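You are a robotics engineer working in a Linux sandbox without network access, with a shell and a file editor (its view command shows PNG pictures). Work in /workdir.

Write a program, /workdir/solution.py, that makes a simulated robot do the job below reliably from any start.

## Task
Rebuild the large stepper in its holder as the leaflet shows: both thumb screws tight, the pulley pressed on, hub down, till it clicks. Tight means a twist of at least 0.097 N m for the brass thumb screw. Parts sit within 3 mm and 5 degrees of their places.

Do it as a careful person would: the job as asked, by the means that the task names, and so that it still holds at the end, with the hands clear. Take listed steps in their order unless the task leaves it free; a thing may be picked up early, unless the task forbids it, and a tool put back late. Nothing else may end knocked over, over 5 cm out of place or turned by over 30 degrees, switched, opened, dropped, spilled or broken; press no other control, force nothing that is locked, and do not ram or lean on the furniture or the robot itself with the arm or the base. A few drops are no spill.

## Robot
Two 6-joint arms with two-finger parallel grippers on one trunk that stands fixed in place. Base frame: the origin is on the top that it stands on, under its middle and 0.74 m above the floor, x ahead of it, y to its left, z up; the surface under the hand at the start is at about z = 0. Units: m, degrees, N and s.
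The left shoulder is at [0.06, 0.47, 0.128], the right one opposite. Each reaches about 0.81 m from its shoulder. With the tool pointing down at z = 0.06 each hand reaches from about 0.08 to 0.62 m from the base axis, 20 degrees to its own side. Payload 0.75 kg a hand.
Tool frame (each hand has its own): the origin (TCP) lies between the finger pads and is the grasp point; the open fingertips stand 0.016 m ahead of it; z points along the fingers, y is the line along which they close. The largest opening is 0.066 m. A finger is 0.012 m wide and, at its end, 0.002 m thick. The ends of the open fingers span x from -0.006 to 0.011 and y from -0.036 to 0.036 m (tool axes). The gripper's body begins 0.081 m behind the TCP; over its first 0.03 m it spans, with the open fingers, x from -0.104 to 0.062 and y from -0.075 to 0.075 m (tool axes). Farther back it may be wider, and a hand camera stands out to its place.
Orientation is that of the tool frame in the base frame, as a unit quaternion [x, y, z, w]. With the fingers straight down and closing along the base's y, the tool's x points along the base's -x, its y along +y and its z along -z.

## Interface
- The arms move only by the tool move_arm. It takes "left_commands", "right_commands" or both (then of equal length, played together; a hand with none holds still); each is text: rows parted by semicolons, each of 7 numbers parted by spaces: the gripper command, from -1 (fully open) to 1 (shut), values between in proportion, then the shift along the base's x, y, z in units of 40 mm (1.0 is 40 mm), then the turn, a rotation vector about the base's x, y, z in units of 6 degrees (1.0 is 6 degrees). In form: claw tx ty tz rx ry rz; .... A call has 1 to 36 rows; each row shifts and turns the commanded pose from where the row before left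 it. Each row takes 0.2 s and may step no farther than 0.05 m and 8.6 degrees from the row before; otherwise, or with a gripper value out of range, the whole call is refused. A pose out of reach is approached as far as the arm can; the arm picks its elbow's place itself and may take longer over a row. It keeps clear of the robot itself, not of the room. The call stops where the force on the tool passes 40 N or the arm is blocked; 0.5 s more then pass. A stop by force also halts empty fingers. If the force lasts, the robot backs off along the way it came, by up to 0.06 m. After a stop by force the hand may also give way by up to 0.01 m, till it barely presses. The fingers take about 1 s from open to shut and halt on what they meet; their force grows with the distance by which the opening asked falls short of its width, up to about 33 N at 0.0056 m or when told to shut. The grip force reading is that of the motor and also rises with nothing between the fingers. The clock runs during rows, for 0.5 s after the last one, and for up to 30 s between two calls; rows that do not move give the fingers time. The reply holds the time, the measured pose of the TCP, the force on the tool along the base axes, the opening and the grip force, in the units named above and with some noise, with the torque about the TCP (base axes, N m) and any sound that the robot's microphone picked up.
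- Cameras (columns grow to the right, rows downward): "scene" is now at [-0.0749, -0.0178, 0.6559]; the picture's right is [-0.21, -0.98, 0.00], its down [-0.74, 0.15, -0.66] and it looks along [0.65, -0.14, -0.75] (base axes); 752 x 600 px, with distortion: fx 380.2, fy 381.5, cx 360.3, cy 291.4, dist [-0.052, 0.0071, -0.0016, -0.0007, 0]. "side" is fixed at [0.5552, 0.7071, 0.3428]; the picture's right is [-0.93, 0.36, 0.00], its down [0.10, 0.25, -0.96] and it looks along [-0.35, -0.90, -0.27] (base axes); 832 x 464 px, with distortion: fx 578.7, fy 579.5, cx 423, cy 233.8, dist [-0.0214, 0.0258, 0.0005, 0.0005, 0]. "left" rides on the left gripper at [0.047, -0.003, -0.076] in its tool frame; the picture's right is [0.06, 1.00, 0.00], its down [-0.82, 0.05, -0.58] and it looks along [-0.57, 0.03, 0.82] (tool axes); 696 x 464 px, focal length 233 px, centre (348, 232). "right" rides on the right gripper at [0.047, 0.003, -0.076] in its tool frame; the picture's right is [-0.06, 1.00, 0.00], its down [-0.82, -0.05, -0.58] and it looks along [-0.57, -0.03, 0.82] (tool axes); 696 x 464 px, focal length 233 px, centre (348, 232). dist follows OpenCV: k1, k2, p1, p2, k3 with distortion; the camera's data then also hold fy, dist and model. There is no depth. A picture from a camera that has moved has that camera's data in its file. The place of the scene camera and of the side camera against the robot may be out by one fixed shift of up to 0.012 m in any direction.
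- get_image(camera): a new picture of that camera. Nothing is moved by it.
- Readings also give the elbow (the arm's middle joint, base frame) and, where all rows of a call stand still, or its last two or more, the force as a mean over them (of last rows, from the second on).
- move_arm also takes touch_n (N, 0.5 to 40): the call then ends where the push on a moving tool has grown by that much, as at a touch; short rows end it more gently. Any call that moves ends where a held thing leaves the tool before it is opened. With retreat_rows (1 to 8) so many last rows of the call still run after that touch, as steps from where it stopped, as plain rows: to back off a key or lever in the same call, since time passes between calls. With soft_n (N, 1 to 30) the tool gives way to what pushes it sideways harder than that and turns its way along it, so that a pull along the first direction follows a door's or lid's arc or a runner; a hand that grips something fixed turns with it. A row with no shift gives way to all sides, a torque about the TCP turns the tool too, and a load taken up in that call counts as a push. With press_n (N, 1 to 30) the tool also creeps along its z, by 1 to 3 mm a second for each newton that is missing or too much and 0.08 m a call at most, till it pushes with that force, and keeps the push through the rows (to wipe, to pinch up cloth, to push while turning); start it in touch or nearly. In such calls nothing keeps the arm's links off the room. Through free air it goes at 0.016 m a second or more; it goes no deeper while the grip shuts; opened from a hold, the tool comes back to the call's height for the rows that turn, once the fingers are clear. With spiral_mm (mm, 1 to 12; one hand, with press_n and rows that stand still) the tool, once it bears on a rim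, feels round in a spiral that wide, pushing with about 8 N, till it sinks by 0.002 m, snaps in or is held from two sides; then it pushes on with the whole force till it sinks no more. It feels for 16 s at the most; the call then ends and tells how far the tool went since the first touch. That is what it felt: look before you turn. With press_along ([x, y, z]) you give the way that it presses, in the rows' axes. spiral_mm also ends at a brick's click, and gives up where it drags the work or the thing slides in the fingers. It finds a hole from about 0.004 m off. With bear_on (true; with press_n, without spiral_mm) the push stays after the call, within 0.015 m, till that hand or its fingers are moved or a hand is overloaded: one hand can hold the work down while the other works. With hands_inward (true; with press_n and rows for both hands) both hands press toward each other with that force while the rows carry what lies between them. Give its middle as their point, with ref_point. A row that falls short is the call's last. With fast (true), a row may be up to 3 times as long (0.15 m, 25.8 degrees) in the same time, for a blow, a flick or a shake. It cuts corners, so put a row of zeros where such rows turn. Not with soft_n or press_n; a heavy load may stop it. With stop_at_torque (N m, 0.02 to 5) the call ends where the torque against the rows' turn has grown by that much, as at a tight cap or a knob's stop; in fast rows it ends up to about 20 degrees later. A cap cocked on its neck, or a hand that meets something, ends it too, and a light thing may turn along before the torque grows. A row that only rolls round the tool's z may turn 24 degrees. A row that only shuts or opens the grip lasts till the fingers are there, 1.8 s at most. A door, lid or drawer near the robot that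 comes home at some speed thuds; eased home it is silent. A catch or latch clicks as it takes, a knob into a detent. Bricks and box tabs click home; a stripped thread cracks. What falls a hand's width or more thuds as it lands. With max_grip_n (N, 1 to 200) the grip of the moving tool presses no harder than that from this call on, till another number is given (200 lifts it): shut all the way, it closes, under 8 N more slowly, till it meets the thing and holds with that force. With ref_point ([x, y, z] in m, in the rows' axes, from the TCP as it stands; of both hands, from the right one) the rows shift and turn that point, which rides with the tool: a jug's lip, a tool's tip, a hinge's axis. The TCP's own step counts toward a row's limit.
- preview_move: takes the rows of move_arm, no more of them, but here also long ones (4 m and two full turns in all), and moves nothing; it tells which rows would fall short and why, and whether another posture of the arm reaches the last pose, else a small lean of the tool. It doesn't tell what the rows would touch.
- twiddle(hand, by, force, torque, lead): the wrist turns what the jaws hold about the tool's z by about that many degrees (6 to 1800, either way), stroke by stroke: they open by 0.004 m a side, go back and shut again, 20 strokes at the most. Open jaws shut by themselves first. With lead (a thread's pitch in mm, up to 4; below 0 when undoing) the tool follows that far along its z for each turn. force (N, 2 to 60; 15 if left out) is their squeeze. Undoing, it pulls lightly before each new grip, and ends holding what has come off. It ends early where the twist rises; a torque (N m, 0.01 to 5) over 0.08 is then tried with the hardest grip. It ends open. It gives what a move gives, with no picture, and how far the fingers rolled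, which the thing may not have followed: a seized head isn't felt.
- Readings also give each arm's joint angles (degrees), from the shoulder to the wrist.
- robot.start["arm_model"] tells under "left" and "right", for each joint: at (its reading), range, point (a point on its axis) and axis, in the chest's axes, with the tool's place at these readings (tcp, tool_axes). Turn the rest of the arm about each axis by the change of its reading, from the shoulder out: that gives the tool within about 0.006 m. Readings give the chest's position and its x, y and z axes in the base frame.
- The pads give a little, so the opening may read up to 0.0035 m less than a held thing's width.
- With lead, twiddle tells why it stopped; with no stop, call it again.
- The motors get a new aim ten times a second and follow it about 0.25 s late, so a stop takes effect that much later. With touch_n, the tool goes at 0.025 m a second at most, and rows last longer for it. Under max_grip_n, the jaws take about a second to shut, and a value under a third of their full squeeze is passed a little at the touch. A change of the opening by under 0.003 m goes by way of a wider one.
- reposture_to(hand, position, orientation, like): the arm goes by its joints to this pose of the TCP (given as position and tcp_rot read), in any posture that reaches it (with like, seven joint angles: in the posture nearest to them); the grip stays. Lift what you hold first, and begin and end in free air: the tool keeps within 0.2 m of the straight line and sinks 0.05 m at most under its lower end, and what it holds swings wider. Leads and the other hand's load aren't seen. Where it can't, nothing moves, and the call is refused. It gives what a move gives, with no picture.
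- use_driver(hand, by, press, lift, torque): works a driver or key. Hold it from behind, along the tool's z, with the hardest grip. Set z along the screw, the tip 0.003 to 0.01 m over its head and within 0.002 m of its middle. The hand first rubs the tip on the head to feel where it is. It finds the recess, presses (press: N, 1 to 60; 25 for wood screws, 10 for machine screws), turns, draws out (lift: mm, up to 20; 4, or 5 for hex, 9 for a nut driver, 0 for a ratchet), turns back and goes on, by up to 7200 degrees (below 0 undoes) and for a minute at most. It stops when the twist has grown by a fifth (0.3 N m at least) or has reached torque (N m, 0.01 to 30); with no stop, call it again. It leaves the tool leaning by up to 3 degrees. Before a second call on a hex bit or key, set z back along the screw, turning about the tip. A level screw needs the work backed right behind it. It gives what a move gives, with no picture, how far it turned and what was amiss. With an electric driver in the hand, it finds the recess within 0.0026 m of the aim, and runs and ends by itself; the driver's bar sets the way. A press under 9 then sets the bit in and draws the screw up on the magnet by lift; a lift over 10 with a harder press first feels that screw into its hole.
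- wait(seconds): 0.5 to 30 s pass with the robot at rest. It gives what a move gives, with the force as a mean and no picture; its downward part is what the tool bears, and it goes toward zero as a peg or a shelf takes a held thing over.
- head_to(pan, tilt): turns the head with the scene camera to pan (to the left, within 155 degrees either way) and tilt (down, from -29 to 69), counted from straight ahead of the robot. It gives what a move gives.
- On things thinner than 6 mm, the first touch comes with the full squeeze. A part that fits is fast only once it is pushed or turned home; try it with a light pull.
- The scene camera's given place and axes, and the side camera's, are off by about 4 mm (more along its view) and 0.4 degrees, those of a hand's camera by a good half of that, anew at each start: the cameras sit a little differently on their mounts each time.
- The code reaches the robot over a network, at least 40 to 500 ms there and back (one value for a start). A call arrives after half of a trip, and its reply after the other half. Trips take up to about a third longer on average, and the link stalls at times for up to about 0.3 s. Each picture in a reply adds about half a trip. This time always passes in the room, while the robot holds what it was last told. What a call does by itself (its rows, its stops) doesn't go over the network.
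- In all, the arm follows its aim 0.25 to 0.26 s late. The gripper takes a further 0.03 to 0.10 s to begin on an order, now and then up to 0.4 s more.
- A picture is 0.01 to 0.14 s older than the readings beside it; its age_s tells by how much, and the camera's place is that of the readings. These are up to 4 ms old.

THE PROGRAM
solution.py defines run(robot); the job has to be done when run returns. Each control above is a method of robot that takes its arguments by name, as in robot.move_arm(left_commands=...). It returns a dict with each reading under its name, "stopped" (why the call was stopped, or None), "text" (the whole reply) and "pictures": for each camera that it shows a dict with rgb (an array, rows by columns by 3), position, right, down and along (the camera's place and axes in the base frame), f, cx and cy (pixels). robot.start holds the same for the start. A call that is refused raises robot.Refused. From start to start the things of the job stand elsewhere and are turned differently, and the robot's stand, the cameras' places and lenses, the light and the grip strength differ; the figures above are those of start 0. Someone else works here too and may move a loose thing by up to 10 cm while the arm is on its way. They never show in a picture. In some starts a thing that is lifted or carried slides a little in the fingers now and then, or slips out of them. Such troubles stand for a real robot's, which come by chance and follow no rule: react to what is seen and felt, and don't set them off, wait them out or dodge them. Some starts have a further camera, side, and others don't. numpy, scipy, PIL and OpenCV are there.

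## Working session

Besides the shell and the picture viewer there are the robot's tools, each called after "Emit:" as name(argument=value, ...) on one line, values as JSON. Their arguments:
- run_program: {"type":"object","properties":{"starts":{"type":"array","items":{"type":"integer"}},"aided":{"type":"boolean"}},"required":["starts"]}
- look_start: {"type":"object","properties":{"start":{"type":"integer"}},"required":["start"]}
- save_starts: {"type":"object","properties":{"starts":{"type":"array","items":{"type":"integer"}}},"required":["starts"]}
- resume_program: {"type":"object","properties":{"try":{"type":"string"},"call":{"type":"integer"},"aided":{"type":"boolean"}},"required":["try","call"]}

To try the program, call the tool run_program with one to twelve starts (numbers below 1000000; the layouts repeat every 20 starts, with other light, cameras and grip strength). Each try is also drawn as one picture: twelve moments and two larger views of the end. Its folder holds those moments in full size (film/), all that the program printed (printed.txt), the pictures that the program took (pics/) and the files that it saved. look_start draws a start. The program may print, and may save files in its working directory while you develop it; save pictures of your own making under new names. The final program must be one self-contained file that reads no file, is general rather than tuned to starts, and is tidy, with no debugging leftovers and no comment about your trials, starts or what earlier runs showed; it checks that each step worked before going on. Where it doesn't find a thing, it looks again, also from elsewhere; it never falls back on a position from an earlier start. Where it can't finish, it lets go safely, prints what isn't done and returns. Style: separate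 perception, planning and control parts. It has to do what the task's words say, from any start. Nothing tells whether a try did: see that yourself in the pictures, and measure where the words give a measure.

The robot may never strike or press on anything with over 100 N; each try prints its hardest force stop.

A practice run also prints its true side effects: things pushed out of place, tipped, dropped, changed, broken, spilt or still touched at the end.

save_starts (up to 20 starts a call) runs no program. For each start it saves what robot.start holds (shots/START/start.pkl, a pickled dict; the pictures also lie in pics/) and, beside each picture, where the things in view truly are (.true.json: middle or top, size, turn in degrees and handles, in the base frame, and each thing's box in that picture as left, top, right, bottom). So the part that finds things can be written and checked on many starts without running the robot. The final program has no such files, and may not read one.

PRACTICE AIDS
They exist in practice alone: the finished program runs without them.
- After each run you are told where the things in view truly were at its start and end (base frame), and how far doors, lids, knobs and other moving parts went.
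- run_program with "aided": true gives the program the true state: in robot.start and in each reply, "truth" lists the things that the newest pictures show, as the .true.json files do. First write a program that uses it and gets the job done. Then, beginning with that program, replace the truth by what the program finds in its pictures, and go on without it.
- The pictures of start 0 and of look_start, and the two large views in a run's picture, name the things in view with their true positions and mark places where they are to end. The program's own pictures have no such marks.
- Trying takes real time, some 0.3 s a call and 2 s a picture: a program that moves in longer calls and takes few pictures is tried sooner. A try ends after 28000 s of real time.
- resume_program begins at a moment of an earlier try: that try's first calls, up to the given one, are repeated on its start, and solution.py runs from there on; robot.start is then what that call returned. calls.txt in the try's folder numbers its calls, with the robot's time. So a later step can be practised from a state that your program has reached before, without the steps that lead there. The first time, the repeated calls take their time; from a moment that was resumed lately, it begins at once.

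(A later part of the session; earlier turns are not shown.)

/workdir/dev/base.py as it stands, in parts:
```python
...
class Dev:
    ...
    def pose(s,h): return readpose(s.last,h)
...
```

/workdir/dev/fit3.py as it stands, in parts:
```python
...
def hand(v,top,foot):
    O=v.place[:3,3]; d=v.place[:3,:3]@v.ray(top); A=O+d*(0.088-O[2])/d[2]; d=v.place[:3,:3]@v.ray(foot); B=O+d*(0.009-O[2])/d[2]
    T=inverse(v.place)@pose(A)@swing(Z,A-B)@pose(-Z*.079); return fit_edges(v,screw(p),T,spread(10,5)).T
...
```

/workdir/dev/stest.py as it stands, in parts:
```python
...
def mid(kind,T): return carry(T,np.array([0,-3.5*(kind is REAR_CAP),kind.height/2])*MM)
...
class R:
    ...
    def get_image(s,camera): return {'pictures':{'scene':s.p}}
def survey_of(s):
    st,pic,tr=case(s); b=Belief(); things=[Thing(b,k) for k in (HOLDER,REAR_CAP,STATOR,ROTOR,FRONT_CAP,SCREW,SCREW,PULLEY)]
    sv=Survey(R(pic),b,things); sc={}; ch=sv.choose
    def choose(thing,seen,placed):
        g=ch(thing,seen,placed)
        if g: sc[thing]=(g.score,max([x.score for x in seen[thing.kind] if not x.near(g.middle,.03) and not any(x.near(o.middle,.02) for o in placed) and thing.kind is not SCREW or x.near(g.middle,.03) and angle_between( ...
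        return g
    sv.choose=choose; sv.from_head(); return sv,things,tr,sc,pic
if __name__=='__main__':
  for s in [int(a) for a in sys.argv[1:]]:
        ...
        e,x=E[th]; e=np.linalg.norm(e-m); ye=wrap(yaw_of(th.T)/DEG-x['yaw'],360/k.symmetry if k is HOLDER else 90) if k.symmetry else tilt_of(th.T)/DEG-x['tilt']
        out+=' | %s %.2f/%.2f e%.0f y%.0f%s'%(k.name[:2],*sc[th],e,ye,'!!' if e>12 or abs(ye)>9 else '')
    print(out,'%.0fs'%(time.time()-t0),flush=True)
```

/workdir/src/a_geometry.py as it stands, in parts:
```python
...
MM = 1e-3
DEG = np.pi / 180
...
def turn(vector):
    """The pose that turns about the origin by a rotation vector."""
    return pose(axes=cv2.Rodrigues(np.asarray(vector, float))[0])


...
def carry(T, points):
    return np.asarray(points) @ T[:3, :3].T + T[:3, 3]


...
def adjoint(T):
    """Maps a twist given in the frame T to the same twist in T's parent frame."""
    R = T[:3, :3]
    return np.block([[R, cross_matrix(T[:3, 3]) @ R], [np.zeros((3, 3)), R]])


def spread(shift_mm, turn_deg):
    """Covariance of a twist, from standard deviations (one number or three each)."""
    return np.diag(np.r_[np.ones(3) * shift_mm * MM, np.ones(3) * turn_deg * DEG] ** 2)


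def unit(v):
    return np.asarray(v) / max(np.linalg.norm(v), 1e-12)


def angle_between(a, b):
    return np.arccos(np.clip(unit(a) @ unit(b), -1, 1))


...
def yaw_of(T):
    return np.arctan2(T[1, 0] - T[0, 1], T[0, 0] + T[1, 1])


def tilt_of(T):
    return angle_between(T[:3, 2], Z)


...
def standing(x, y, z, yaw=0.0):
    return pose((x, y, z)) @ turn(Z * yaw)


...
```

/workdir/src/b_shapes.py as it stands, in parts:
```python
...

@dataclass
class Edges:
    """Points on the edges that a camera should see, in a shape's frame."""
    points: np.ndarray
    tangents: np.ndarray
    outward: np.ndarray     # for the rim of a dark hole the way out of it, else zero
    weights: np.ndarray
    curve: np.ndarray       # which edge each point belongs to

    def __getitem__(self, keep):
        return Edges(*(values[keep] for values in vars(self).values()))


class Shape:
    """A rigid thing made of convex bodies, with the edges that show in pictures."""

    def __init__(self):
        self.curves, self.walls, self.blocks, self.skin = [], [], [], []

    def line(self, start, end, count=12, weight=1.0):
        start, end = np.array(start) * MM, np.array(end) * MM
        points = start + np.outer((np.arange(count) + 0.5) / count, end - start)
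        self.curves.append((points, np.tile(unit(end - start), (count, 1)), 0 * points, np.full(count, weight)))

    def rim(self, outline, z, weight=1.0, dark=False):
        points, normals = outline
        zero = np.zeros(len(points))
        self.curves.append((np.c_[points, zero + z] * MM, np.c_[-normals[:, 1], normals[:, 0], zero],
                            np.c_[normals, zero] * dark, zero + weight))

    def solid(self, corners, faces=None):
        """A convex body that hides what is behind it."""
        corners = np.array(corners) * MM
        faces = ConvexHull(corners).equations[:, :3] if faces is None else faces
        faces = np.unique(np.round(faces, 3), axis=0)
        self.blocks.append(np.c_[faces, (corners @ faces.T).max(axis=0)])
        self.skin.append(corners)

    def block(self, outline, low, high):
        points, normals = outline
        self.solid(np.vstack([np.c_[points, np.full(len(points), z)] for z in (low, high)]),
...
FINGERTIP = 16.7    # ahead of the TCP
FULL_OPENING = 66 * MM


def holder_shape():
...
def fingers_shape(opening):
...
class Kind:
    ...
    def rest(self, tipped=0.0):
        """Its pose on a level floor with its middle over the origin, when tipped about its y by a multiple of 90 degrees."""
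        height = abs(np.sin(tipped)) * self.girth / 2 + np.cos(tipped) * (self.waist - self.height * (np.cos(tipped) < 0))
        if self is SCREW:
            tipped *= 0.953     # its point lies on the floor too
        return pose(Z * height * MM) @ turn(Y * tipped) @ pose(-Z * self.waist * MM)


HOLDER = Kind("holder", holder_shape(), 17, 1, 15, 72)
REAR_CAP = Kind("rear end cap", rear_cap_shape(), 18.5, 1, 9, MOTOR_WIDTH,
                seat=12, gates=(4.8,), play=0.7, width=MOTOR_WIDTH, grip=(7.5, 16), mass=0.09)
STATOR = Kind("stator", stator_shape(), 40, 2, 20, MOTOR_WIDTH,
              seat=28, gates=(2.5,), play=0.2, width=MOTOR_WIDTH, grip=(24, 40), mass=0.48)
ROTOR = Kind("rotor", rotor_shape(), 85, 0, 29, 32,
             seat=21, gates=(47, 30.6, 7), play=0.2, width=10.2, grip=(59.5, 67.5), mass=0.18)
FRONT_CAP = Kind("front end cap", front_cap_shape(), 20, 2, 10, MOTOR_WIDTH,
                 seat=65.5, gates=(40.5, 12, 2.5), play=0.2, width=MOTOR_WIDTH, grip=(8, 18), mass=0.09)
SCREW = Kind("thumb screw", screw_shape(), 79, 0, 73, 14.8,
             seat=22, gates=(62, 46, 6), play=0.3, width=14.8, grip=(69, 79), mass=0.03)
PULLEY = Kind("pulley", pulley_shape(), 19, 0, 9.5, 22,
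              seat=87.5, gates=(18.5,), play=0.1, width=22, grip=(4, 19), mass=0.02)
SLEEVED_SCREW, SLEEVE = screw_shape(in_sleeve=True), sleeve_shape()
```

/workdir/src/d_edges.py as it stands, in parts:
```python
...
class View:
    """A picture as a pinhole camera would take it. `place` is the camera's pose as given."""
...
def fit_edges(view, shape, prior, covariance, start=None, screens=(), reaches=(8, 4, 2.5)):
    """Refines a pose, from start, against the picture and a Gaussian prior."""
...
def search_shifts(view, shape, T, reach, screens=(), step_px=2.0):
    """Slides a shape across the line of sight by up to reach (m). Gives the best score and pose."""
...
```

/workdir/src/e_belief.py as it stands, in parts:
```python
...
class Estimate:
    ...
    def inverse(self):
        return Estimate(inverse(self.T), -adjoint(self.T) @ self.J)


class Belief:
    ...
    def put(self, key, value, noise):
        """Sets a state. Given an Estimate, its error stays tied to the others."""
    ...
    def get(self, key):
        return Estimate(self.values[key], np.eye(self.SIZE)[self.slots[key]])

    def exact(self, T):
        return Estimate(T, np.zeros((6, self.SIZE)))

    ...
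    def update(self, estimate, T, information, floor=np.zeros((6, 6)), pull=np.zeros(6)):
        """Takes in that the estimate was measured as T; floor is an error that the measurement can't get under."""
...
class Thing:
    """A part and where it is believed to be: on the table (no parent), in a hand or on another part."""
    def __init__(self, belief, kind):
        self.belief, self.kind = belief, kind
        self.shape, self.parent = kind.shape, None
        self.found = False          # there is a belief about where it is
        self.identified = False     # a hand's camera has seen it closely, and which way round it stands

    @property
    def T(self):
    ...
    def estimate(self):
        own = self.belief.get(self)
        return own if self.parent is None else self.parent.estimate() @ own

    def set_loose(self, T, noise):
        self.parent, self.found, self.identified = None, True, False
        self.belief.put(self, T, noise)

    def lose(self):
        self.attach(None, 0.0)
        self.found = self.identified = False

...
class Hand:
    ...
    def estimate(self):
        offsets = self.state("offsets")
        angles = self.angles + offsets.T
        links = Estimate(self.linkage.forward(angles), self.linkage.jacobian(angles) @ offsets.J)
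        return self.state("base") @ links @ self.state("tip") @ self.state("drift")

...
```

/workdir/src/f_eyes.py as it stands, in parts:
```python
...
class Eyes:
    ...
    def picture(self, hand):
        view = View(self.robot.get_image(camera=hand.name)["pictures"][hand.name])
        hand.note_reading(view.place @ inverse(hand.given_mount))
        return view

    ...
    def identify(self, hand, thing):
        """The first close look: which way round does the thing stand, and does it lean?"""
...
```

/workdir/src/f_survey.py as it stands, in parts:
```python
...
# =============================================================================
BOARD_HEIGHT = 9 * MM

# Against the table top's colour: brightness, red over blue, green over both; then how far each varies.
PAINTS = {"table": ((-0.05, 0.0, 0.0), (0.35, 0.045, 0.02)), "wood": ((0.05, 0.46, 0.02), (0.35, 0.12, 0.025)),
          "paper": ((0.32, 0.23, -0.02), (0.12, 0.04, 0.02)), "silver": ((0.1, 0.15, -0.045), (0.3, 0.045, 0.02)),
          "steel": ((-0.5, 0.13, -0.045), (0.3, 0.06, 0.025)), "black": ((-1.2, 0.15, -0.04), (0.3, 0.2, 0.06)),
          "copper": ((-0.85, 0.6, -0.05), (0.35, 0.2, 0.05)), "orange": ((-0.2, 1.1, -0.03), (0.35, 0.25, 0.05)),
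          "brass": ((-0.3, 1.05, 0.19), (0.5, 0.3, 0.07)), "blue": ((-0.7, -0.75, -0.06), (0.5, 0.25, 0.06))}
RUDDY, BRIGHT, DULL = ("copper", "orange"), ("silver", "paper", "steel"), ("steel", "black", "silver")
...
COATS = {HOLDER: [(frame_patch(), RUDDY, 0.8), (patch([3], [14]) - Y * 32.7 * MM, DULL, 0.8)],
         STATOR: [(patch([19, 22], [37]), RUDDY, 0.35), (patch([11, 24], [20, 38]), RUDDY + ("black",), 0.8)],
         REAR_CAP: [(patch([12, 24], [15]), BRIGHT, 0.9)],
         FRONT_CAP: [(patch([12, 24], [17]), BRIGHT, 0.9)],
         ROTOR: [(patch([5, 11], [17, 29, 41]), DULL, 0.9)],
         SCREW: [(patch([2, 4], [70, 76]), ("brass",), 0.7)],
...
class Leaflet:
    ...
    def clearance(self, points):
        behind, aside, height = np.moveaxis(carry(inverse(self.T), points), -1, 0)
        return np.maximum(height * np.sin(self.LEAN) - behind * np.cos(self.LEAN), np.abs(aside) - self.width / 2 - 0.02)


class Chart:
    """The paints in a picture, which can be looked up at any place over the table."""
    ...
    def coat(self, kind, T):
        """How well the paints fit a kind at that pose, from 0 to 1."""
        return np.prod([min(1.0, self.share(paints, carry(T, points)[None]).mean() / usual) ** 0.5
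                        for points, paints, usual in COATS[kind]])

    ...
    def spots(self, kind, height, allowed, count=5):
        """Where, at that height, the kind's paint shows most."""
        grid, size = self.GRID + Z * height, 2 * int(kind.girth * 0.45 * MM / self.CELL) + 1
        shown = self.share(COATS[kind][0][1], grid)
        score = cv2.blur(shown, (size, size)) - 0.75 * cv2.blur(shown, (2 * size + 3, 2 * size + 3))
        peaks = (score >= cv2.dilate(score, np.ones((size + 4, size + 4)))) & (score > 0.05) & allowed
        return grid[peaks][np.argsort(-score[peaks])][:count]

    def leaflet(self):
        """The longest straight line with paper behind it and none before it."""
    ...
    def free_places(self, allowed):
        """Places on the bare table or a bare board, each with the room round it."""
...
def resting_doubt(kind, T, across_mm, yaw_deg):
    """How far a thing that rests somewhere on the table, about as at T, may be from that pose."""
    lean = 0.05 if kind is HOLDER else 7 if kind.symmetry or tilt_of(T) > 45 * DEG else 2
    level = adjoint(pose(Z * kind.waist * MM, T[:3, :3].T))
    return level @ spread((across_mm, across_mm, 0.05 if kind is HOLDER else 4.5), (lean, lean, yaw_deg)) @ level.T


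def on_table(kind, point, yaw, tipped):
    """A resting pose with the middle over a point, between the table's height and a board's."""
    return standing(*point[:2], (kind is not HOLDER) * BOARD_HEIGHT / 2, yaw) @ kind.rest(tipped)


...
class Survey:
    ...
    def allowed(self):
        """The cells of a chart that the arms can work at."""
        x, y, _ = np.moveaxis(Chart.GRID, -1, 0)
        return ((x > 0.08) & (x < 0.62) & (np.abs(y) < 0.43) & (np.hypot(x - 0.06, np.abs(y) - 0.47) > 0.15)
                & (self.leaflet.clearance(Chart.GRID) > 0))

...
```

View /workdir/v/a.png

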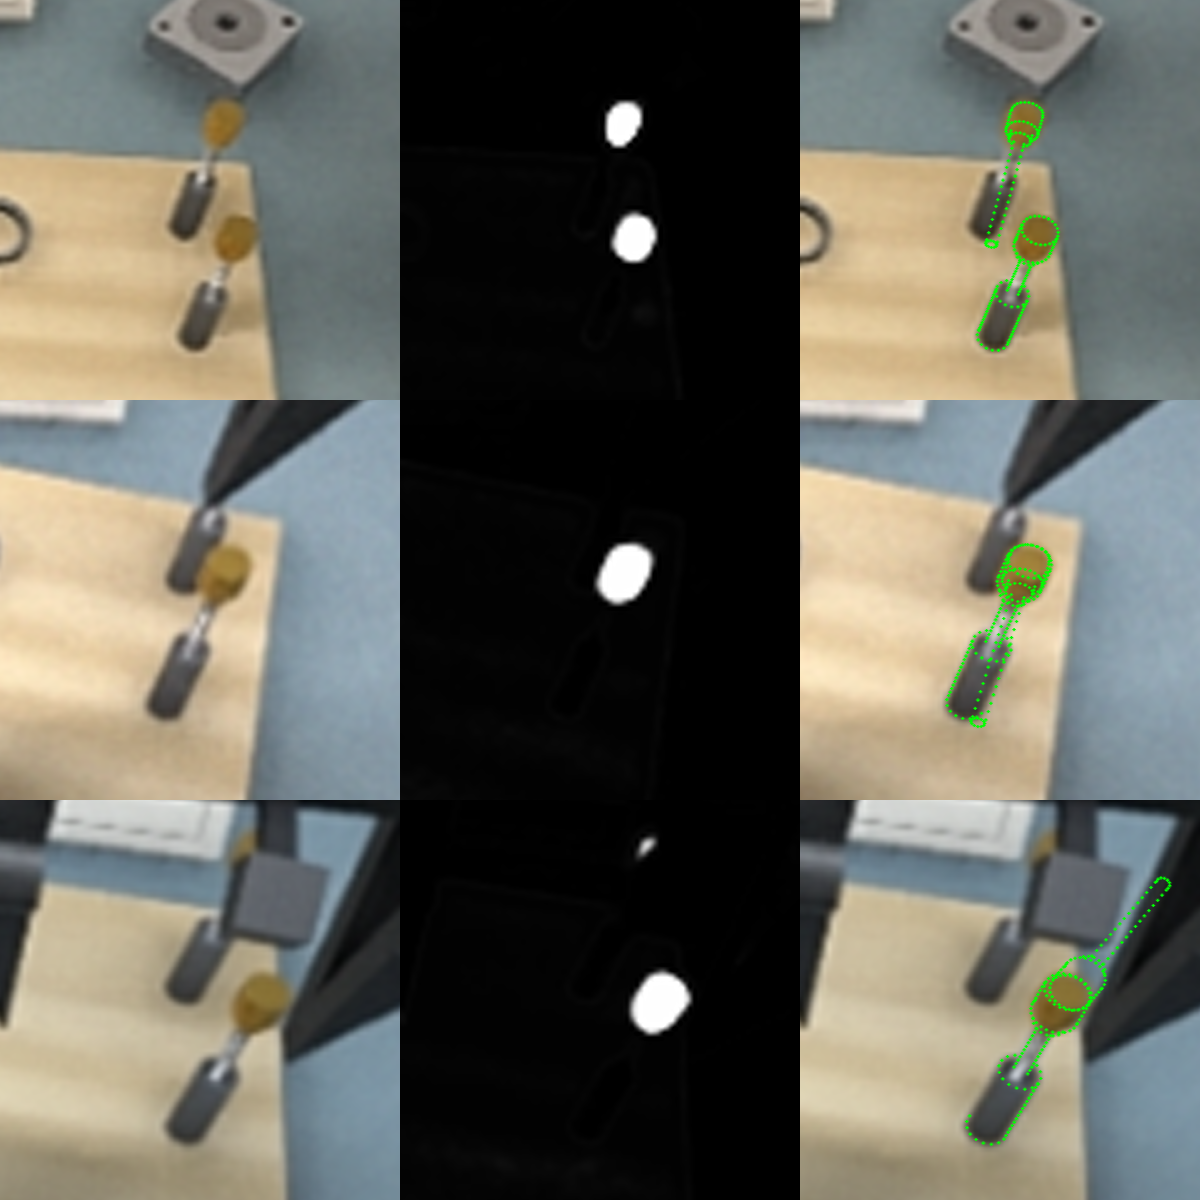

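```bash
cd /workdir/dev && python - <<'E'
from stest import *
sv,things,tr,sc,pic=survey_of(203); v=View(pic); ch=Chart(v,v.place)
kind=SCREW; h=carry(on_table(kind, (0, 0), 0, 0), COATS[kind][0][0])[:, 2].mean()
for sp in ch.spots(kind,h,sv.allowed()):
    prior=on_table(kind,sp,0,0); s,T=search_shifts(v,SLEEVED_SCREW,ch.to_camera@prior,16*MM,(),1.5)
    f=fit_edges(v,SLEEVED_SCREW,ch.to_camera@prior,resting_doubt(kind,prior,12,8),T,(),(3,2.5))
    f2=fit_edges(v,SLEEVED_SCREW,ch.to_camera@prior,resting_doubt(kind,prior,12,8),None,(),(3,2.5))
    print(sp,s,(v.place@T)[:3,3]*1e3,f.support,f.surprise,ch.coat(kind,v.place@f.T),f2.support)
E
```

```text
[ 0.33 -0.21  0.08] 0.23619792268981016 [ 327.22 -214.      2.7 ] 0.7746862570611678 0.20545796423835913 1.0 0.7764115888523595
[ 0.39 -0.22  0.08] 0.28690525539501377 [ 402.17 -213.35   11.25] 0.43518765705417006 1.393107407300801 0.17482254 0.6729464792517866
[ 0.49 -0.04  0.08] 0.423097930315001 [493.9  -48.    12.19] 0.5025689036106918 1.6241750452632782 0.070297584 0.4856264546406916
```

```bash
cd /workdir && python - <<'E'
p='src/f_survey.py'; s=open(p).read()
a=s.index('@dataclass\nclass Sighting')
s=s[:a]+'''@dataclass
class Sighting:
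    kind: Kind
    shape: Shape
    T: np.ndarray
    support: float          # by the picture's edges
    score: float = 0.0      # with its paints and earlier disappointments weighed in

    @property
    def middle(self):
        return self.kind.middle(self.T)

    def near(self, point, distance):
        return np.linalg.norm((self.middle - point)[:2]) < distance


def sightings(chart, kind, allowed, screens):
    """Every place in a picture where a kind might stand or lie."""
    view, camera, found = chart.view, inverse(chart.to_camera), []
    reach = min(16.0, 0.35 * kind.girth) * MM
    for tipped in (0.0,) if kind.symmetry else (0.0, np.pi / 2):
        shape = SLEEVED_SCREW if kind is SCREW and not tipped else kind.shape
        yaws = np.arange(0, 360, 12) if tipped else np.arange(0, 360 // kind.symmetry, 8) if kind.symmetry else np.zeros(1)
        height = carry(kind.on_table((0, 0), 0, tipped), COATS[kind][0][0])[:, 2].mean()
        for spot in chart.spots(kind, height, allowed):
            priors = [kind.on_table(spot, yaw * DEG, tipped) for yaw in yaws]
            tried = [(*search_shifts(view, shape, chart.to_camera @ prior, reach, screens, 1.0 + 0.5 * bool(kind.symmetry)), prior)
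                     for prior in priors]
            tried.sort(key=lambda entry: -entry[0] - 0.5 * chart.coat(kind, camera @ entry[1]))
            for _, start, prior in tried[:6 if tipped else 3]:
                fit = fit_edges(view, shape, chart.to_camera @ prior, kind.resting_doubt(prior, 12, 8), start, screens, (3, 2.5))
                usual = 0.8 if tipped and kind is not ROTOR else 1.0
                found.append(Sighting(kind, shape, camera @ fit.T, usual * (fit.support - 0.004 * fit.surprise ** 2)))
    return found


class Survey:
    """Finds roughly where the loose things are, in pictures of the whole table."""
    SURE, LIKELY = 0.62, 0.38       # the scores that replace a belief, and that start one
    ORDER = (HOLDER, STATOR, REAR_CAP, FRONT_CAP, PULLEY, SCREW, ROTOR)

    def __init__(self, robot, belief, things):
        self.robot, self.belief, self.things = robot, belief, things
        self.leaflet, self.places, self.refuted = None, [], []
        belief.put("head", np.eye(4), spread(7, 0.4))

    def allowed(self):
        """The cells of a chart that the arms can work at."""
        x, y, _ = np.moveaxis(Chart.GRID, -1, 0)
        return ((x > 0.08) & (x < 0.62) & (np.abs(y) < 0.43) & (np.hypot(x - 0.06, np.abs(y) - 0.47) > 0.15)
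                & (self.leaflet.clearance(Chart.GRID) > 0))

    def from_head(self):
        """One picture of the scene camera. It has to show the leaflet, which bounds the work."""
        view = View(self.robot.get_image(camera="scene")["pictures"]["scene"])
        camera = self.belief.exact(view.place) @ self.belief.get("head")
        chart = Chart(view, camera.T)
        self.leaflet = self.leaflet or chart.leaflet()
        if self.leaflet:
            self.places = chart.free_places(self.allowed())
            self.search(chart, camera, [])

    def from_hand(self, view, hand):
        chart, fingers = Chart(view, hand.camera().T), fingers_shape(hand.opening)
        chart.explain(fingers, hand.T, PAINTS)
        self.search(chart, hand.camera(), [(fingers, chart.to_camera @ hand.T, 0.8 * MM)])

    def refute(self, thing):
        """A close look didn't show the thing where it was believed to be."""
        self.refuted.append((thing.kind, thing.middle))
        thing.lose()

    def search(self, chart, camera, screens):
        """Goes through the kinds, the plainest first. What is found explains its part of the picture."""
        def explain(thing):
            paints = [name for _, names, _ in COATS[thing.kind] for name in names]
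            chart.explain(thing.shape, thing.T, paints + list(DULL) * (thing.kind is not PULLEY))
            placed.append(thing)

        def seen(kind):
            if kind not in cache:
                cache[kind] = sightings(chart, kind, self.allowed(), screens)
            return self.ranked(cache[kind], chart, placed)
        placed, cache = [], {}
        sought = [thing for kind in self.ORDER for thing in self.things
                  if thing.kind is kind and not (thing.identified or thing.parent)]
        for thing in self.things:
            if thing not in sought:
                explain(thing)
        for thing in sought:
            found = seen(thing.kind)
            if thing.kind is REAR_CAP and any(other.kind is FRONT_CAP for other in sought):
                alike = seen(FRONT_CAP)
                found.sort(key=lambda mine: -mine.score - max([other.score for other in alike if not other.near(mine.middle, 0.04)],
                                                              default=0.0))
            if found and found[0].score > (self.SURE if thing.found else self.LIKELY):
                self.take(thing, found, camera)
            if thing.found:
                explain(thing)

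    def ranked(self, found, chart, placed):
        """Those of the sightings whose place is still free, the likeliest first."""
        for sighting in found:
            letdowns = sum(kind is sighting.kind and sighting.near(point, 0.015) for kind, point in self.refuted)
            sighting.score = sighting.support * chart.coat(sighting.kind, sighting.T) * 0.7 ** letdowns
        return sorted((sighting for sighting in found
                       if not any(sighting.near(other.middle, 0.35 * (other.kind.girth + sighting.kind.girth) * MM)
                                  for other in placed if not (other.kind is HOLDER or other.held))),
                      key=lambda sighting: -sighting.score)

    def take(self, thing, found, camera):
        """Believes the first sighting. For a round part, those of its other ways to rest there are kept as guises."""
        kind, best, T = thing.kind, found[0], found[0].T
        lying = tilt_of(T) > 45 * DEG
        prior = kind.on_table(best.middle, np.arctan2(T[1, 2], T[0, 2]) if lying else yaw_of(T), lying * np.pi / 2)
        thing.shape = best.shape
        thing.set_loose(prior, kind.resting_doubt(prior, 60, 30 if kind.symmetry or lying else 0.1))
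        sight = unit(T[:3, :3].T @ (best.middle - camera.T[:3, 3]))
        error = spread(1.5, 1.0 if kind is HOLDER else (8, 8, 3) if kind.symmetry else (4, 4, 90))
        error[:3, :3] += np.outer(sight, sight) * (40 * MM) ** 2
        middle = pose(Z * kind.waist * MM)
        self.belief.update(camera.inverse() @ thing.estimate() @ middle, inverse(camera.T) @ T @ middle, np.linalg.inv(error))
        others = [best]
        for other in found if not kind.symmetry else ():
            distinct = all(angle_between(other.T[:3, 2], known.T[:3, 2]) > 30 * DEG for known in others)
            if distinct and other.near(best.middle, kind.height * MM) and other.score > 0.6 * best.score:
                others.append(other)
        thing.guises = [(other.shape, inverse(T) @ other.T) for other in others[1:4]]
'''
open(p,'w').write(s)

p='src/b_shapes.py'; s=open(p).read()
s=s.replace('''        return pose(Z * height * MM) @ turn(Y * tipped) @ pose(-Z * self.waist * MM)
''','''        return pose(Z * height * MM) @ turn(Y * tipped) @ pose(-Z * self.waist * MM)

    def on_table(self, point, yaw, tipped=0.0):
        """A resting pose with its middle over a point, between the table's height and a board's."""
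        return standing(*point[:2], (self is not HOLDER) * BOARD_HEIGHT / 2, yaw) @ self.rest(tipped)

    def resting_doubt(self, T, across_mm, yaw_deg):
        """How far it may be from T, when it rests about so somewhere on the table."""
        lean = 0.05 if self is HOLDER else 7 if self.symmetry or tilt_of(T) > 45 * DEG else 2
        level = adjoint(pose(Z * self.waist * MM, T[:3, :3].T))
        return level @ spread((across_mm, across_mm, 0.05 if self is HOLDER else 4.5), (lean, lean, yaw_deg)) @ level.T
''')
s=s.replace("FULL_OPENING = 66 * MM\n","FULL_OPENING = 66 * MM\nBOARD_HEIGHT = 9 * MM\n")
open(p,'w').write(s)
p='src/f_survey.py'; s=open(p).read()
s=s.replace("BOARD_HEIGHT = 9 * MM\n\n","")
open(p,'w').write(s)
p='src/e_belief.py'; s=open(p).read()
s=s.replace('''        self.identified = False     # a hand's camera has seen it closely, and which way round it stands
''','''        self.identified = False     # a hand's camera has seen it closely, and which way round it stands
        self.guises = []            # till then, other shapes and poses (in its frame) that would look alike from afar
''')
open(p,'w').write(s)

p='dev/stest.py'; s=open(p).read()
a=s.index('    sv=Survey(R(pic)'); b=s.index('    sv.choose=choose')
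s=s[:a]+'''    sv=Survey(R(pic),b,things); sc={}; tk=sv.take
    def take(thing,found,camera):
        g=found[0]; sc[thing]=(g.score,max([x.score for x in found if not x.near(g.middle,.05) and thing.kind is not SCREW],default=0)); tk(thing,found,camera)
    sv.take=take; sv.from_head(); return sv,things,tr,sc,pic
'''+s[s.index("if __name__"):]
s=s.replace("        out+=' | %s %.2f/%.2f e%.0f y%.0f%s'%(k.name[:2],*sc[th],e,ye,'!!' if e>12 or abs(ye)>9 else '')",
"""        if k is ROTOR: out+=' G%s'%[(int(np.linalg.norm((mid(k,th.T@g)-x['centre'])[:2]*1e3-m)),int(tilt_of(th.T@g)/DEG-x['tilt'])) for _,g in th.guises]
        out+=' | %s %.2f/%.2f%s'%(k.name[:2],*sc[th],' e%.0f y%.0f!!'%(e,ye) if e>12 or abs(ye)>9 else '')""")
open(p,'w').write(s)
E
cd dev; (python stest.py 200 202 203 204 207 210 211 215 218 219 120 121 122 123 124 > /tmp/a.txt 2>&1 &  python stest.py $(seq 125 139) > /tmp/b.txt 2>&1; wait); cat /tmp/a.txt /tmp/b.txt
```

```text
200 off13 w0.43 | ho 0.85/0.35 | re 0.85/0.59 | st 0.93/0.07 G[(30, -1), (14, 2)] | ro 0.72/0.41 | fr 0.89/0.32 | th 0.82/0.00 | th 0.74/0.00 | pu 0.86/0.00 4s
202 off6 w0.43 | ho 0.89/0.18 | re 0.72/0.56 | st 0.86/0.15 G[(25, 86)] | ro 0.64/0.32 | fr 0.88/0.29 | th 0.82/0.00 | th 0.82/0.00 | pu 0.88/0.00 5s
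203 off12 w0.43 | ho 0.81/0.15 | re 0.86/0.49 | st 0.76/0.15 G[(3, 1), (6, 89), (36, 90)] | ro 0.53/0.41 e31 y92!! | fr 0.91/0.28 | th 0.78/0.00 | th 0.67/0.00 | pu 0.83/0.00 4s
204 off9 w0.43 | ho 0.85/0.19 | re 0.91/0.60 | st 0.84/0.19 G[(8, 0), (13, 93), (21, 90)] | ro 0.43/0.39 e30 y91!! | fr 0.79/0.26 | th 0.82/0.00 | th 0.73/0.00 | pu 0.88/0.00 4s
207 off12 w0.43 | ho 0.85/0.33 | re 0.82/0.53 | st 0.66/0.11 G[(23, 97), (3, 84)] | ro 0.55/0.41 | fr 0.73/0.37 | th 0.76/0.00 | th 0.74/0.00 | pu 0.87/0.00 4s
210 off7 w0.44 | ho 0.78/0.22 | re 0.83/0.52 | st 0.88/0.11 G[(25, 0), (7, -89)] | ro 0.74/0.40 | fr 0.85/0.31 | th 0.83/0.00 | th 0.78/0.00 | pu 0.79/0.00 4s
211 off5 w0.43 | ho 0.83/0.19 | re 0.90/0.65 | st 0.76/0.24 G[(32, 13), (19, -75)] | ro 0.69/0.46 e2 y12!! | fr 0.92/0.34 | th 0.84/0.00 | th 0.76/0.00 | pu 0.80/0.00 4s
215 off5 w0.43 | ho 0.78/0.25 | re 0.72/0.62 | st 0.85/0.22 G[(2, 86), (30, 91), (26, 90)] | ro 0.45/0.39 | fr 0.87/0.28 | th 0.82/0.00 | th 0.82/0.00 | pu 0.86/0.00 4s
218 off11 w0.43 | ho 0.84/0.25 | re 0.60/0.57 | st 0.89/0.13 G[(28, 92), (4, 93), (20, 98)] | ro 0.57/0.34 | fr 0.90/0.26 | th 0.78/0.00 | th 0.73/0.00 | pu 0.87/0.00 4s
219 off7 w0.42 | ho 0.85/0.26 | re 0.71/0.58 | st 0.89/0.10 G[(36, -1), (19, 0), (41, -89)] | ro 0.70/0.40 | fr 0.92/0.32 | th 0.81/0.00 | th 0.77/0.00 | pu 0.89/0.00 3s
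120 off13 w0.42 | ho 0.81/0.35 | re 0.84/0.52 | st 0.89/0.24 G[(36, -2), (38, -88), (16, 1)] | ro 0.67/0.48 | fr 0.91/0.52 | th 0.81/0.00 | th 0.80/0.00 | pu 0.85/0.00 4s
121 off8 w0.42 | ho 0.87/0.31 | re 0.86/0.56 | st 0.86/0.43 G[(2, 2), (2, 92)] | ro 0.59/0.50 e29 y96!! | fr 0.91/0.35 | th 0.82/0.00 | th 0.79/0.00 | pu 0.88/0.12 4s
122 off10 w0.43 | ho 0.89/0.19 | re 0.67/0.58 | st 0.89/0.28 G[(32, 96), (15, 88), (21, 81)] | ro 0.61/0.48 | fr 0.90/0.45 | th 0.82/0.00 | th 0.80/0.00 | pu 0.83/0.00 3s
123 off6 w0.56 | ho 0.80/0.16 | re 0.85/0.52 | st 0.74/0.32 G[(30, 92), (29, 92), (6, 91)] | ro 0.58/0.46 | fr 0.89/0.23 | th 0.79/0.00 | th 0.71/0.00 | pu 0.77/0.00 4s
124 off12 w0.43 | ho 0.79/0.22 | re 0.88/0.64 | st 0.80/0.31 G[(386, 93), (393, 87), (413, 91)] | ro 0.48/0.42 e417 y89!! | fr 0.86/0.24 | th 0.85/0.00 | thum NONE!! | pu 0.89/0.00 3s
125 off7 w0.42 | ho 0.77/0.28 | re 0.78/0.53 | st 0.90/0.48 G[(22, 91), (23, 90)] | ro 0.70/0.41 | fr 0.91/0.39 | th 0.78/0.00 | th 0.75/0.00 | pu 0.75/0.00 4s
126 off10 w0.43 | ho 0.83/0.28 | re 0.88/0.58 | st 0.84/0.47 G[(24, 93), (25, 98), (10, 88)] | ro 0.57/0.50 | fr 0.91/0.47 | th 0.81/0.00 | th 0.79/0.00 | pu 0.87/0.00 4s
127 off5 w0.42 | ho 0.79/0.31 | re 0.83/0.63 | st 0.79/0.29 G[(24, 92), (5, 87)] | ro 0.62/0.48 | fr 0.83/0.31 | th 0.84/0.00 | th 0.82/0.00 | pu 0.84/0.15 4s
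128 off19 w0.43 | ho 0.82/0.24 | re 0.91/0.65 | st 0.93/0.19 G[(25, 91), (8, 91), (27, 93)] | ro 0.54/0.46 | fr 0.86/0.34 | th 0.80/0.00 | th 0.73/0.00 | pu 0.78/0.00 4s
129 off8 w0.42 | ho 0.77/0.16 | re 0.85/0.62 | st 0.80/0.15 G[(24, 92), (15, 88), (18, 87)] | ro 0.58/0.46 | fr 0.84/0.29 | th 0.76/0.00 | th 0.71/0.00 | pu 0.86/0.00 4s
130 off15 w0.44 | ho 0.76/0.23 | re 0.90/0.58 | st 0.84/0.16 e14 y0!! G[(24, 0)] | ro 0.82/0.55 | fr 0.89/0.53 | th 0.77/0.00 | th 0.77/0.00 | pu 0.85/0.15 5s
131 off7 w0.43 | ho 0.76/0.23 | re 0.82/0.55 | st 0.76/0.14 G[(34, 17), (19, 12), (35, 8)] | ro 0.59/0.46 e9 y15!! | fr 0.90/0.44 | th 0.85/0.00 | th 0.72/0.00 | pu 0.86/0.00 4s
132 off15 w0.42 | ho 0.75/0.27 | re 0.82/0.46 | st 0.88/0.20 G[(4, 1), (3, 88)] | ro 0.56/0.54 e25 y93!! | fr 0.85/0.45 | th 0.74/0.00 | th 0.70/0.00 | pu 0.87/0.00 4s
133 off20 w0.43 | ho 0.73/0.21 | re 0.87/0.42 | st 0.85/0.30 G[(51, 89), (16, 88), (15, 93)] | ro 0.67/0.45 | fr 0.88/0.28 | th 0.85/0.00 | th 0.77/0.00 | pu 0.91/0.00 4s
134 off16 w0.43 | ho 0.79/0.22 | re 0.83/0.61 | st 0.85/0.14 G[(9, 0), (17, 87), (37, 93)] | ro 0.51/0.33 e35 y89!! | fr 0.92/0.29 | th 0.80/0.00 | th 0.76/0.00 | pu 0.77/0.00 4s
135 off6 w0.43 | ho 0.86/0.26 | re 0.68/0.63 | st 0.86/0.23 G[(29, 89), (1, 87)] | ro 0.51/0.40 | fr 0.85/0.31 | th 0.80/0.00 | th 0.73/0.00 | pu 0.87/0.00 4s
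136 off10 w0.43 | ho 0.80/0.21 | re 0.86/0.56 | st 0.83/0.19 G[(6, 87), (6, 2)] | ro 0.54/0.43 e31 y96!! | fr 0.91/0.25 | th 0.81/0.00 | th 0.80/0.00 | pu 0.75/0.00 3s
137 off9 w0.43 | ho 0.80/0.29 | re 0.89/0.56 | st 0.93/0.28 G[(22, 93), (5, 83)] | ro 0.55/0.51 | fr 0.89/0.26 | th 0.78/0.00 | th 0.78/0.00 | pu 0.86/0.16 4s
138 off11 w0.43 | ho 0.76/0.26 | re 0.78/0.58 | st 0.84/0.19 G[(422, 87), (424, 1)] | ro 0.58/0.53 e409 y86!! | fr 0.90/0.38 | th 0.80/0.00 | thum NONE!! | pu 0.85/0.12 3s
139 off1 w0.42 | ho 0.80/0.23 | re 0.79/0.57 | st 0.83/0.26 G[(93, 0), (6, -5), (21, -89)] | ro 0.58/0.51 e16 y1!! | fr 0.93/0.33 | th 0.86/0.00 | th 0.80/0.00 | pu 0.89/0.15 3s
```

```bash
cd /workdir
sed -i 's/usual = 0.8 if tipped and kind is not ROTOR else 1.0/usual = 0.85 if tipped else 1.0/' src/f_survey.py
for r in 012_start2 012_start8 013_start2; do echo $r; grep ROLL runs/$r/trace.txt | awk '$4>0' | sed -E 's/lag \[ *([^ ]+) +([^ ]+) +([^ ]+) +([^ ]+) +([^ ]+) +([^ ]+) *\]/lag \6/; s/pos \[[^]]*\]//' | cut -c1-100 | head -40; done; cat dev/x_probe.py
```

```text
012_start2
[227  308] ROLL 310 twist 0.139 lag 0.28  open 13.9 grip 7.8 F [-3.   3.6  0.1]
[234  320] ROLL 310 twist 0.070 lag 0.24  open 13.9 grip 8.7 F [ 0.6 -5.3 -0.3]
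[239  330] ROLL 310 twist 0.111 lag 0.56  open 13.9 grip 8.4 F [-0.1 -1.5  0.4]
[246  342] ROLL 310 twist 0.049 lag 0.2  open 13.9 grip 8.1 F [-3.3  4.8 -1.3]
[251  353] ROLL 310 twist 0.040 lag 0.27  open 13.9 grip 8.8 F [-1.1  1.2 -0.6]
[256  363] ROLL 310 twist 0.111 lag 0.15  open 13.9 grip 8.9 F [ 0.2 -2.9  0.9]
[261  372] ROLL 25 twist 0.120 lag 0.39  open 14.3 grip 3.4 F [-1.8  2.1  0.9]
[262  374] ROLL 25 twist 0.130 lag 0.14  open 14.3 grip 3.7 F [-2.2  5.5 -1. ]
[267  380] ROLL 25 twist 0.119 lag 0.34  open 14.3 grip 5.9 F [-0.2 -2.   0.7]
[268  382] ROLL 25 twist 0.099 lag 0.28  open 14.3 grip 5.7 F [-0.9  2.2 -0.2]
[273  388] ROLL 25 twist 0.110 lag 0.5  open 13.9 grip 7.7 F [-0.2 -0.4  0.4]
[274  390] ROLL 25 twist 0.120 lag 0.24  open 13.9 grip 7.8 F [-0.6 -0.1  0.8]
[279  396] ROLL 25 twist 0.140 lag 0.35  open 13.9 grip 8.7 F [-1.7  3.6  0.5]
[280  398] ROLL 25 twist 0.120 lag 0.29  open 13.9 grip 8.7 F [ 0.8 -2.4  1. ]
[285  404] ROLL 25 twist 0.110 lag 0.45  open 13.9 grip 9.8 F [-1.4  4.6 -0.1]
[286  406] ROLL 25 twist 0.090 lag 0.52  open 13.9 grip 10.2 F [-2.3  3.  -0.2]
[291  411] ROLL 25 twist 0.129 lag 0.2  open 13.9 grip 12.9 F [-1.8  2.5  0.4]
[292  413] ROLL 25 twist 0.091 lag 0.14  open 13.9 grip 12.7 F [-1.7  3.8 -0.7]
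[304  428] ROLL 310 twist 0.081 lag 0.11  open 13.9 grip 8.5 F [-0.2  1.5  3.1]
[313  441] ROLL 310 twist 0.123 lag 0.35  open 13.9 grip 8.5 F [ 1.  -0.8 -0.2]
[318  451] ROLL 310 twist 0.100 lag 0.24  open 13.9 grip 8.2 F [ 0.1  0.4 -1.2]
[323  461] ROLL 310 twist 0.109 lag 0.29  open 14.3 grip 7.5 F [-0.5  0.4  0.4]
[330  473] ROLL 310 twist 0.089 lag -0.04  open 13.9 grip 7.9 F [-4.5  6.2  0.3]
[335  483] ROLL 310 twist 0.132 lag 0.07  open 13.9 grip 8.5 F [-0.3  1.   1.9]
[340  492] ROLL 25 twist 0.119 lag 0.09  open 14.3 grip 3.3 F [-2.3  0.3 -0.5]
[341  494] ROLL 25 twist 0.080 lag -0.01  open 14.3 grip 3.6 F [ 0.  -2.   2.1]
[346  500] ROLL 25 twist 0.090 lag 0.42  open 14.3 grip 6.4 F [-3.   3.6 -0.1]
[347  502] ROLL 25 twist 0.089 lag 0.19  open 13.9 grip 6.1 F [-4.   2.4 -0.3]
[352  507] ROLL 25 twist 0.100 lag 0.35  open 13.9 grip 8.5 F [-1.4  2.7  0.4]
[353  509] ROLL 25 twist 0.081 lag 0.21  open 13.9 grip 8.5 F [ 0.  -1.5  3.4]
[358  515] ROLL 25 twist 0.100 lag 0.29  open 13.9 grip 8.2 F [-1.1  0.4  1.4]
[359  517] ROLL 25 twist 0.090 lag 0.21  open 13.9 grip 8.0 F [-2.5  1.1  0.3]
[364  523] ROLL 25 twist 0.091 lag 0.4  open 13.9 grip 9.8 F [ 0.9 -3.   3.6]
[365  525] ROLL 25 twist 0.129 lag 0.2  open 13.9 grip 9.3 F [-2.9  2.6  0.1]
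[370  531] ROLL 25 twist 0.120 lag 0.52  open 13.9 grip 13.0 F [ 0.  -1.3  1.3]
[371  532] ROLL 25 twist 0.080 lag 0.46  open 13.9 grip 12.9 F [-0.9 -0.3  2.1]
[376  538] ROLL 25 twist 0.050 lag 0.24  open 13.6 grip 18.0 F [ 2.1 -3.2  4.4]
[377  540] ROLL 25 twist 0.090 lag 0.31  open 13.6 grip 18.0 F [ 1.1 -2.3  3.2]
[382  546] ROLL 25 twist 0.100 lag 0.59  open 13.6 grip 22.7 F [-1.3 -0.3  0.5]
[383  548] ROLL 25 twist 0.199 lag 0.92  open 13.6 grip 23.3 F [-1.3  0.6  2.7]
012_start8
[211  320] ROLL 310 twist 0.115 lag 0.22  open 13.9 grip 7.5 F [-0.3 -0.5  0.5]
[218  332] ROLL 310 twist 0.144 lag 0.47  open 13.9 grip 7.6 F [-3.3  4.5 -0.1]
[225  345] ROLL 310 twist 0.088 lag 0.45  open 13.9 grip 9.5 F [-1.5  1.6 -0.1]
[232  357] ROLL 310 twist 0.077 lag 0.58  open 13.9 grip 8.2 F [-5.7  7.4 -0.3]
[239  370] ROLL 310 twist 0.104 lag 0.26  open 14.3 grip 8.8 F [ 3.8 -4.7 -0.3]
[244  381] ROLL 310 twist 0.107 lag 0.5  open 13.9 grip 7.6 F [ 2.9 -3.6 -0.7]
[249  391] ROLL 25 twist 0.112 lag 0.6  open 14.3 grip 4.2 F [-4.8  5.   0.4]
[250  393] ROLL 25 twist 0.074 lag 0.59  open 14.3 grip 3.7 F [-5.5  6.9  0.9]
[255  399] ROLL 25 twist 0.124 lag 0.45  open 14.3 grip 6.0 F [ 6.8 -8.7  0.5]
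[256  401] ROLL 25 twist 0.109 lag 0.36  open 14.3 grip 5.8 F [-3.   3.9 -0.2]
[261  408] ROLL 25 twist 0.113 lag 0.24  open 14.3 grip 8.1 F [-7.6  8.7 -1.3]
[262  410] ROLL 25 twist 0.096 lag 0.51  open 14.3 grip 8.5 F [-0.1  1.2  0.1]
[267  416] ROLL 25 twist 0.085 lag 0.42  open 13.9 grip 8.1 F [ 0.1 -1.1  0.2]
[268  418] ROLL 25 twist 0.100 lag 0.57  open 13.9 grip 8.3 F [ 3.7 -3.3  0.6]
[273  425] ROLL 25 twist 0.155 lag 0.14  open 13.9 grip 9.7 F [ 4.6 -6.1  0.4]
[274  427] ROLL 25 twist 0.088 lag 0.57  open 13.9 grip 9.7 F [ 6.3 -9.9  3.6]
[279  433] ROLL 25 twist 0.077 lag 0.37  open 13.9 grip 12.0 F [-4.7  3.6 -0.2]
[280  435] ROLL 25 twist 0.125 lag 0.55  open 13.9 grip 16.4 F [ 6.6 -8.7  2.5]
[292  453] ROLL 310 twist 0.110 lag 0.36  open 13.9 grip 7.8 F [-0.2  0.4  4.8]
[299  465] ROLL 310 twist 0.089 lag 0.05  open 13.9 grip 8.2 F [ 2.6 -4.1 -1.1]
[306  478] ROLL 310 twist 0.041 lag 0.27  open 13.9 grip 7.6 F [-0.4  1.3  2.3]
[313  490] ROLL 310 twist 0.100 lag 0.4  open 13.9 grip 8.3 F [ 3.9 -6.  -0.5]
[320  503] ROLL 310 twist 0.070 lag 0.26  open 13.9 grip 8.0 F [-1.3  1.9  1.3]
[327  515] ROLL 310 twist 0.110 lag 0.14  open 13.9 grip 8.4 F [ 3.7 -4.2 -0.8]
[332  524] ROLL 25 twist 0.090 lag 0.06  open 13.9 grip 6.1 F [ 1.6 -2.5  0.3]
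[333  526] ROLL 25 twist 0.079 lag 0.25  open 13.9 grip 6.2 F [-0.4 -0.5  0.7]
[338  532] ROLL 25 twist 0.080 lag 0.56  open 14.3 grip 4.0 F [-0.4  0.2  0.5]
[339  534] ROLL 25 twist 0.051 lag 0.57  open 14.6 grip 4.5 F [-3.5  3.9 -0.4]
[344  542] ROLL 25 twist -0.009 lag 0.31  open 13.9 grip 8.1 F [-2.3  2.1  0.2]
[345  544] ROLL 25 twist 0.051 lag 0.49  open 13.9 grip 8.1 F [-2.1  1.5  0.9]
[350  550] ROLL 25 twist 0.110 lag 0.73  open 13.9 grip 8.1 F [-2.2  3.2  0. ]
[351  552] ROLL 25 twist 0.110 lag 0.31  open 13.9 grip 8.4 F [ 1.4 -1.5 -0.3]
[356  558] ROLL 25 twist 0.121 lag 0.4  open 13.9 grip 10.3 F [-2.5  3.2 -0.5]
[357  560] ROLL 25 twist 0.102 lag 0.45  open 13.9 grip 9.9 F [-1.4  1.   0.3]
[362  566] ROLL 25 twist 0.101 lag 0.38  open 13.9 grip 12.8 F [-1.6  2.8 -0.5]
[363  568] ROLL 25 twist 0.081 lag 0.85  open 13.9 grip 12.5 F [-2.5  2.3  0.8]
[368  574] ROLL 25 twist 0.139 lag 0.78  open 13.6 grip 18.8 F [ 0.5 -2.4  0.8]
[369  576] ROLL 25 twist 0.160 lag 1.03  open 13.6 grip 18.9 F [-0.2  0.5  0.1]
[374  583] ROLL 25 twist 0.191 lag 0.88  open 13.6 grip 21.0 F [-0.5 -0.2 -0.2]
[375  584] ROLL 25 twist 0.238 lag 1.04  open 13.3 grip 20.2 F [ 1.9 -2.9  0.8]
013_start2
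[  8  429] TROLL 300 pace 23 thr 0.03 -> 299.3 twist 0.060 lag 0.30  open 13.9 grip 8.5 F [-1.3  2.3
[ 19  454] TROLL 300 pace 23 thr 0.05 -> 299.8 twist 0.090 lag 0.05  open 13.9 grip 8.2 F [-1.9  3.3
[ 32  479] TROLL 300 pace 23 thr 0.08 -> 299.7 twist 0.082 lag -0.07  open 13.3 grip 32.7 F [ 3.4 -6
[ 43  503] TROLL 300 pace 12 thr 0.08 -> 299.8 twist 0.102 lag 0.38  open 13.3 grip 33.3 F [ 0.4 -3.
[ 58  535] TROLL 200 pace 6 thr 0.05 -> 199.6 twist 0.050 lag -0.39  open 13.3 grip 32.9 F [ 0.  -0.
[ 70  559] TROLL 200 pace 12 thr 0.04 -> 199.9 twist 0.152 lag -0.00  open 13.9 grip 8.4 F [ 0.2 -2.
[ 80  579] TROLL 40 pace 4 thr 0.07 -> 39.8 twist 0.079 lag 0.16  open 13.9 grip 9.1 F [-1.9  3.  -0
[ 90  594] TROLL 40 pace 4 thr 0.07 -> 19.8 twist -0.130 lag 0.00  open 13.6 grip 15.9 F [ 1.2 -1.4 
[109  615] TROLL 40 pace 4 thr 0.10 -> 40.3 twist 0.202 lag 1.00  open 13.9 grip 15.9 F [-0.2  0.9  
[123  633] TROLL 40 pace 4 thr 0.10 -> 39.9 twist 0.264 lag 1.13  open 13.3 grip 33.2 F [ 2.5 -2.7 -
[135  650] TROLL 40 pace 4 thr 0.14 -> 40.0 twist 0.196 lag 0.91  open 13.3 grip 33.0 F [ 2.5 -2.2 -
[147  667] TROLL 40 pace 4 thr 0.20 -> 40.4 twist 0.147 lag 0.92  open 13.3 grip 33.2 F [-1.3 -0.6  
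[157  682] TROLL 40 pace 4 thr 0.28 -> 40.3 twist 0.200 lag 0.77  open 13.3 grip 33.0 F [-0.4  0.7  
[169  699] TROLL 40 pace 4 thr 0.40 -> 40.0 twist 0.187 lag 1.12  open 13.6 grip 33.3 F [ 1.  -1.5 -

def _roll(arm, angle, pace, torque):
    count = int(np.ceil(abs(angle) / pace)); r0 = arm.hand.angles[5]
    row = np.r_[arm.claw, 0, 0, 0, arm.aim[:3, 2] * angle / count / (6 * DEG)]
    r = arm.note(arm.robot.move_arm(**{arm.hand.name + '_commands': '; '.join([' '.join('%.5f' % v for v in row)] * count)}, stop_at_torque=torque))
    if r['stopped']: arm.aim = arm.linkage.forward(arm.hand.angles)
    else: arm.aim = arm.aim @ turn(Z * angle)
    say('TROLL %.0f pace %.0f thr %.2f -> %.1f twist %.3f lag %.2f pos %s open %.1f grip %.1f F %s' % (angle / DEG, pace / DEG, torque, (arm.hand.angles[5] - r0) / DEG, arm.twist(), (arm.linkage.solve(arm.aim) - arm.hand.angles)[5] / DEG, np.round(arm.hand.T[:3, 3] * 1e3, 1), arm.hand.opening * 1e3, arm.reading('grasp_force'), arm.reading('contact_force')), (r['stopped'] or '')[:90])
    if r['stopped']: arm.relax()
    return r['stopped']
def _exp(job):
    for screw, trials in ((job.screws[1], [(10, 300, 23, .03), (10, 300, 23, .05), (33, 300, 23, .08), (33, 300, 12, .08), (33, 200, 6, .05)]),
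                          (job.screws[0], [(10, 200, 12, .04), (10, 40, 4, .07), (16, 40, 4, .07), (16, 40, 4, .1), (33, 40, 4, .1), (33, 40, 4, .14), (33, 40, 4, .2), (33, 40, 4, .28), (33, 40, 4, .4)])):
        plan = plan_twist(job.hands, screw, job.obstacles(but=screw)); hand = plan.hand; arm = job.call_on(hand)
        for sq, angle, pace, thr in trials:
            say('TRIAL', sq)
            job.reach_for(hand, screw, plan.grip @ pose((-2 * MM * (angle < 100), 0, 0)), TWIST_OPENING, [job.front])
            arm.set_opening(0, sq if sq < 33 else 200)
            _roll(arm, angle * DEG, pace * DEG, thr)
            arm.set_opening(TWIST_OPENING)
            arm.move(raised(hand.T, 0.025), 0.008)
            job.belief.loosen(screw, spread((0, 0, 0.7), 0)); job.shake()
Job.run = _exp
```

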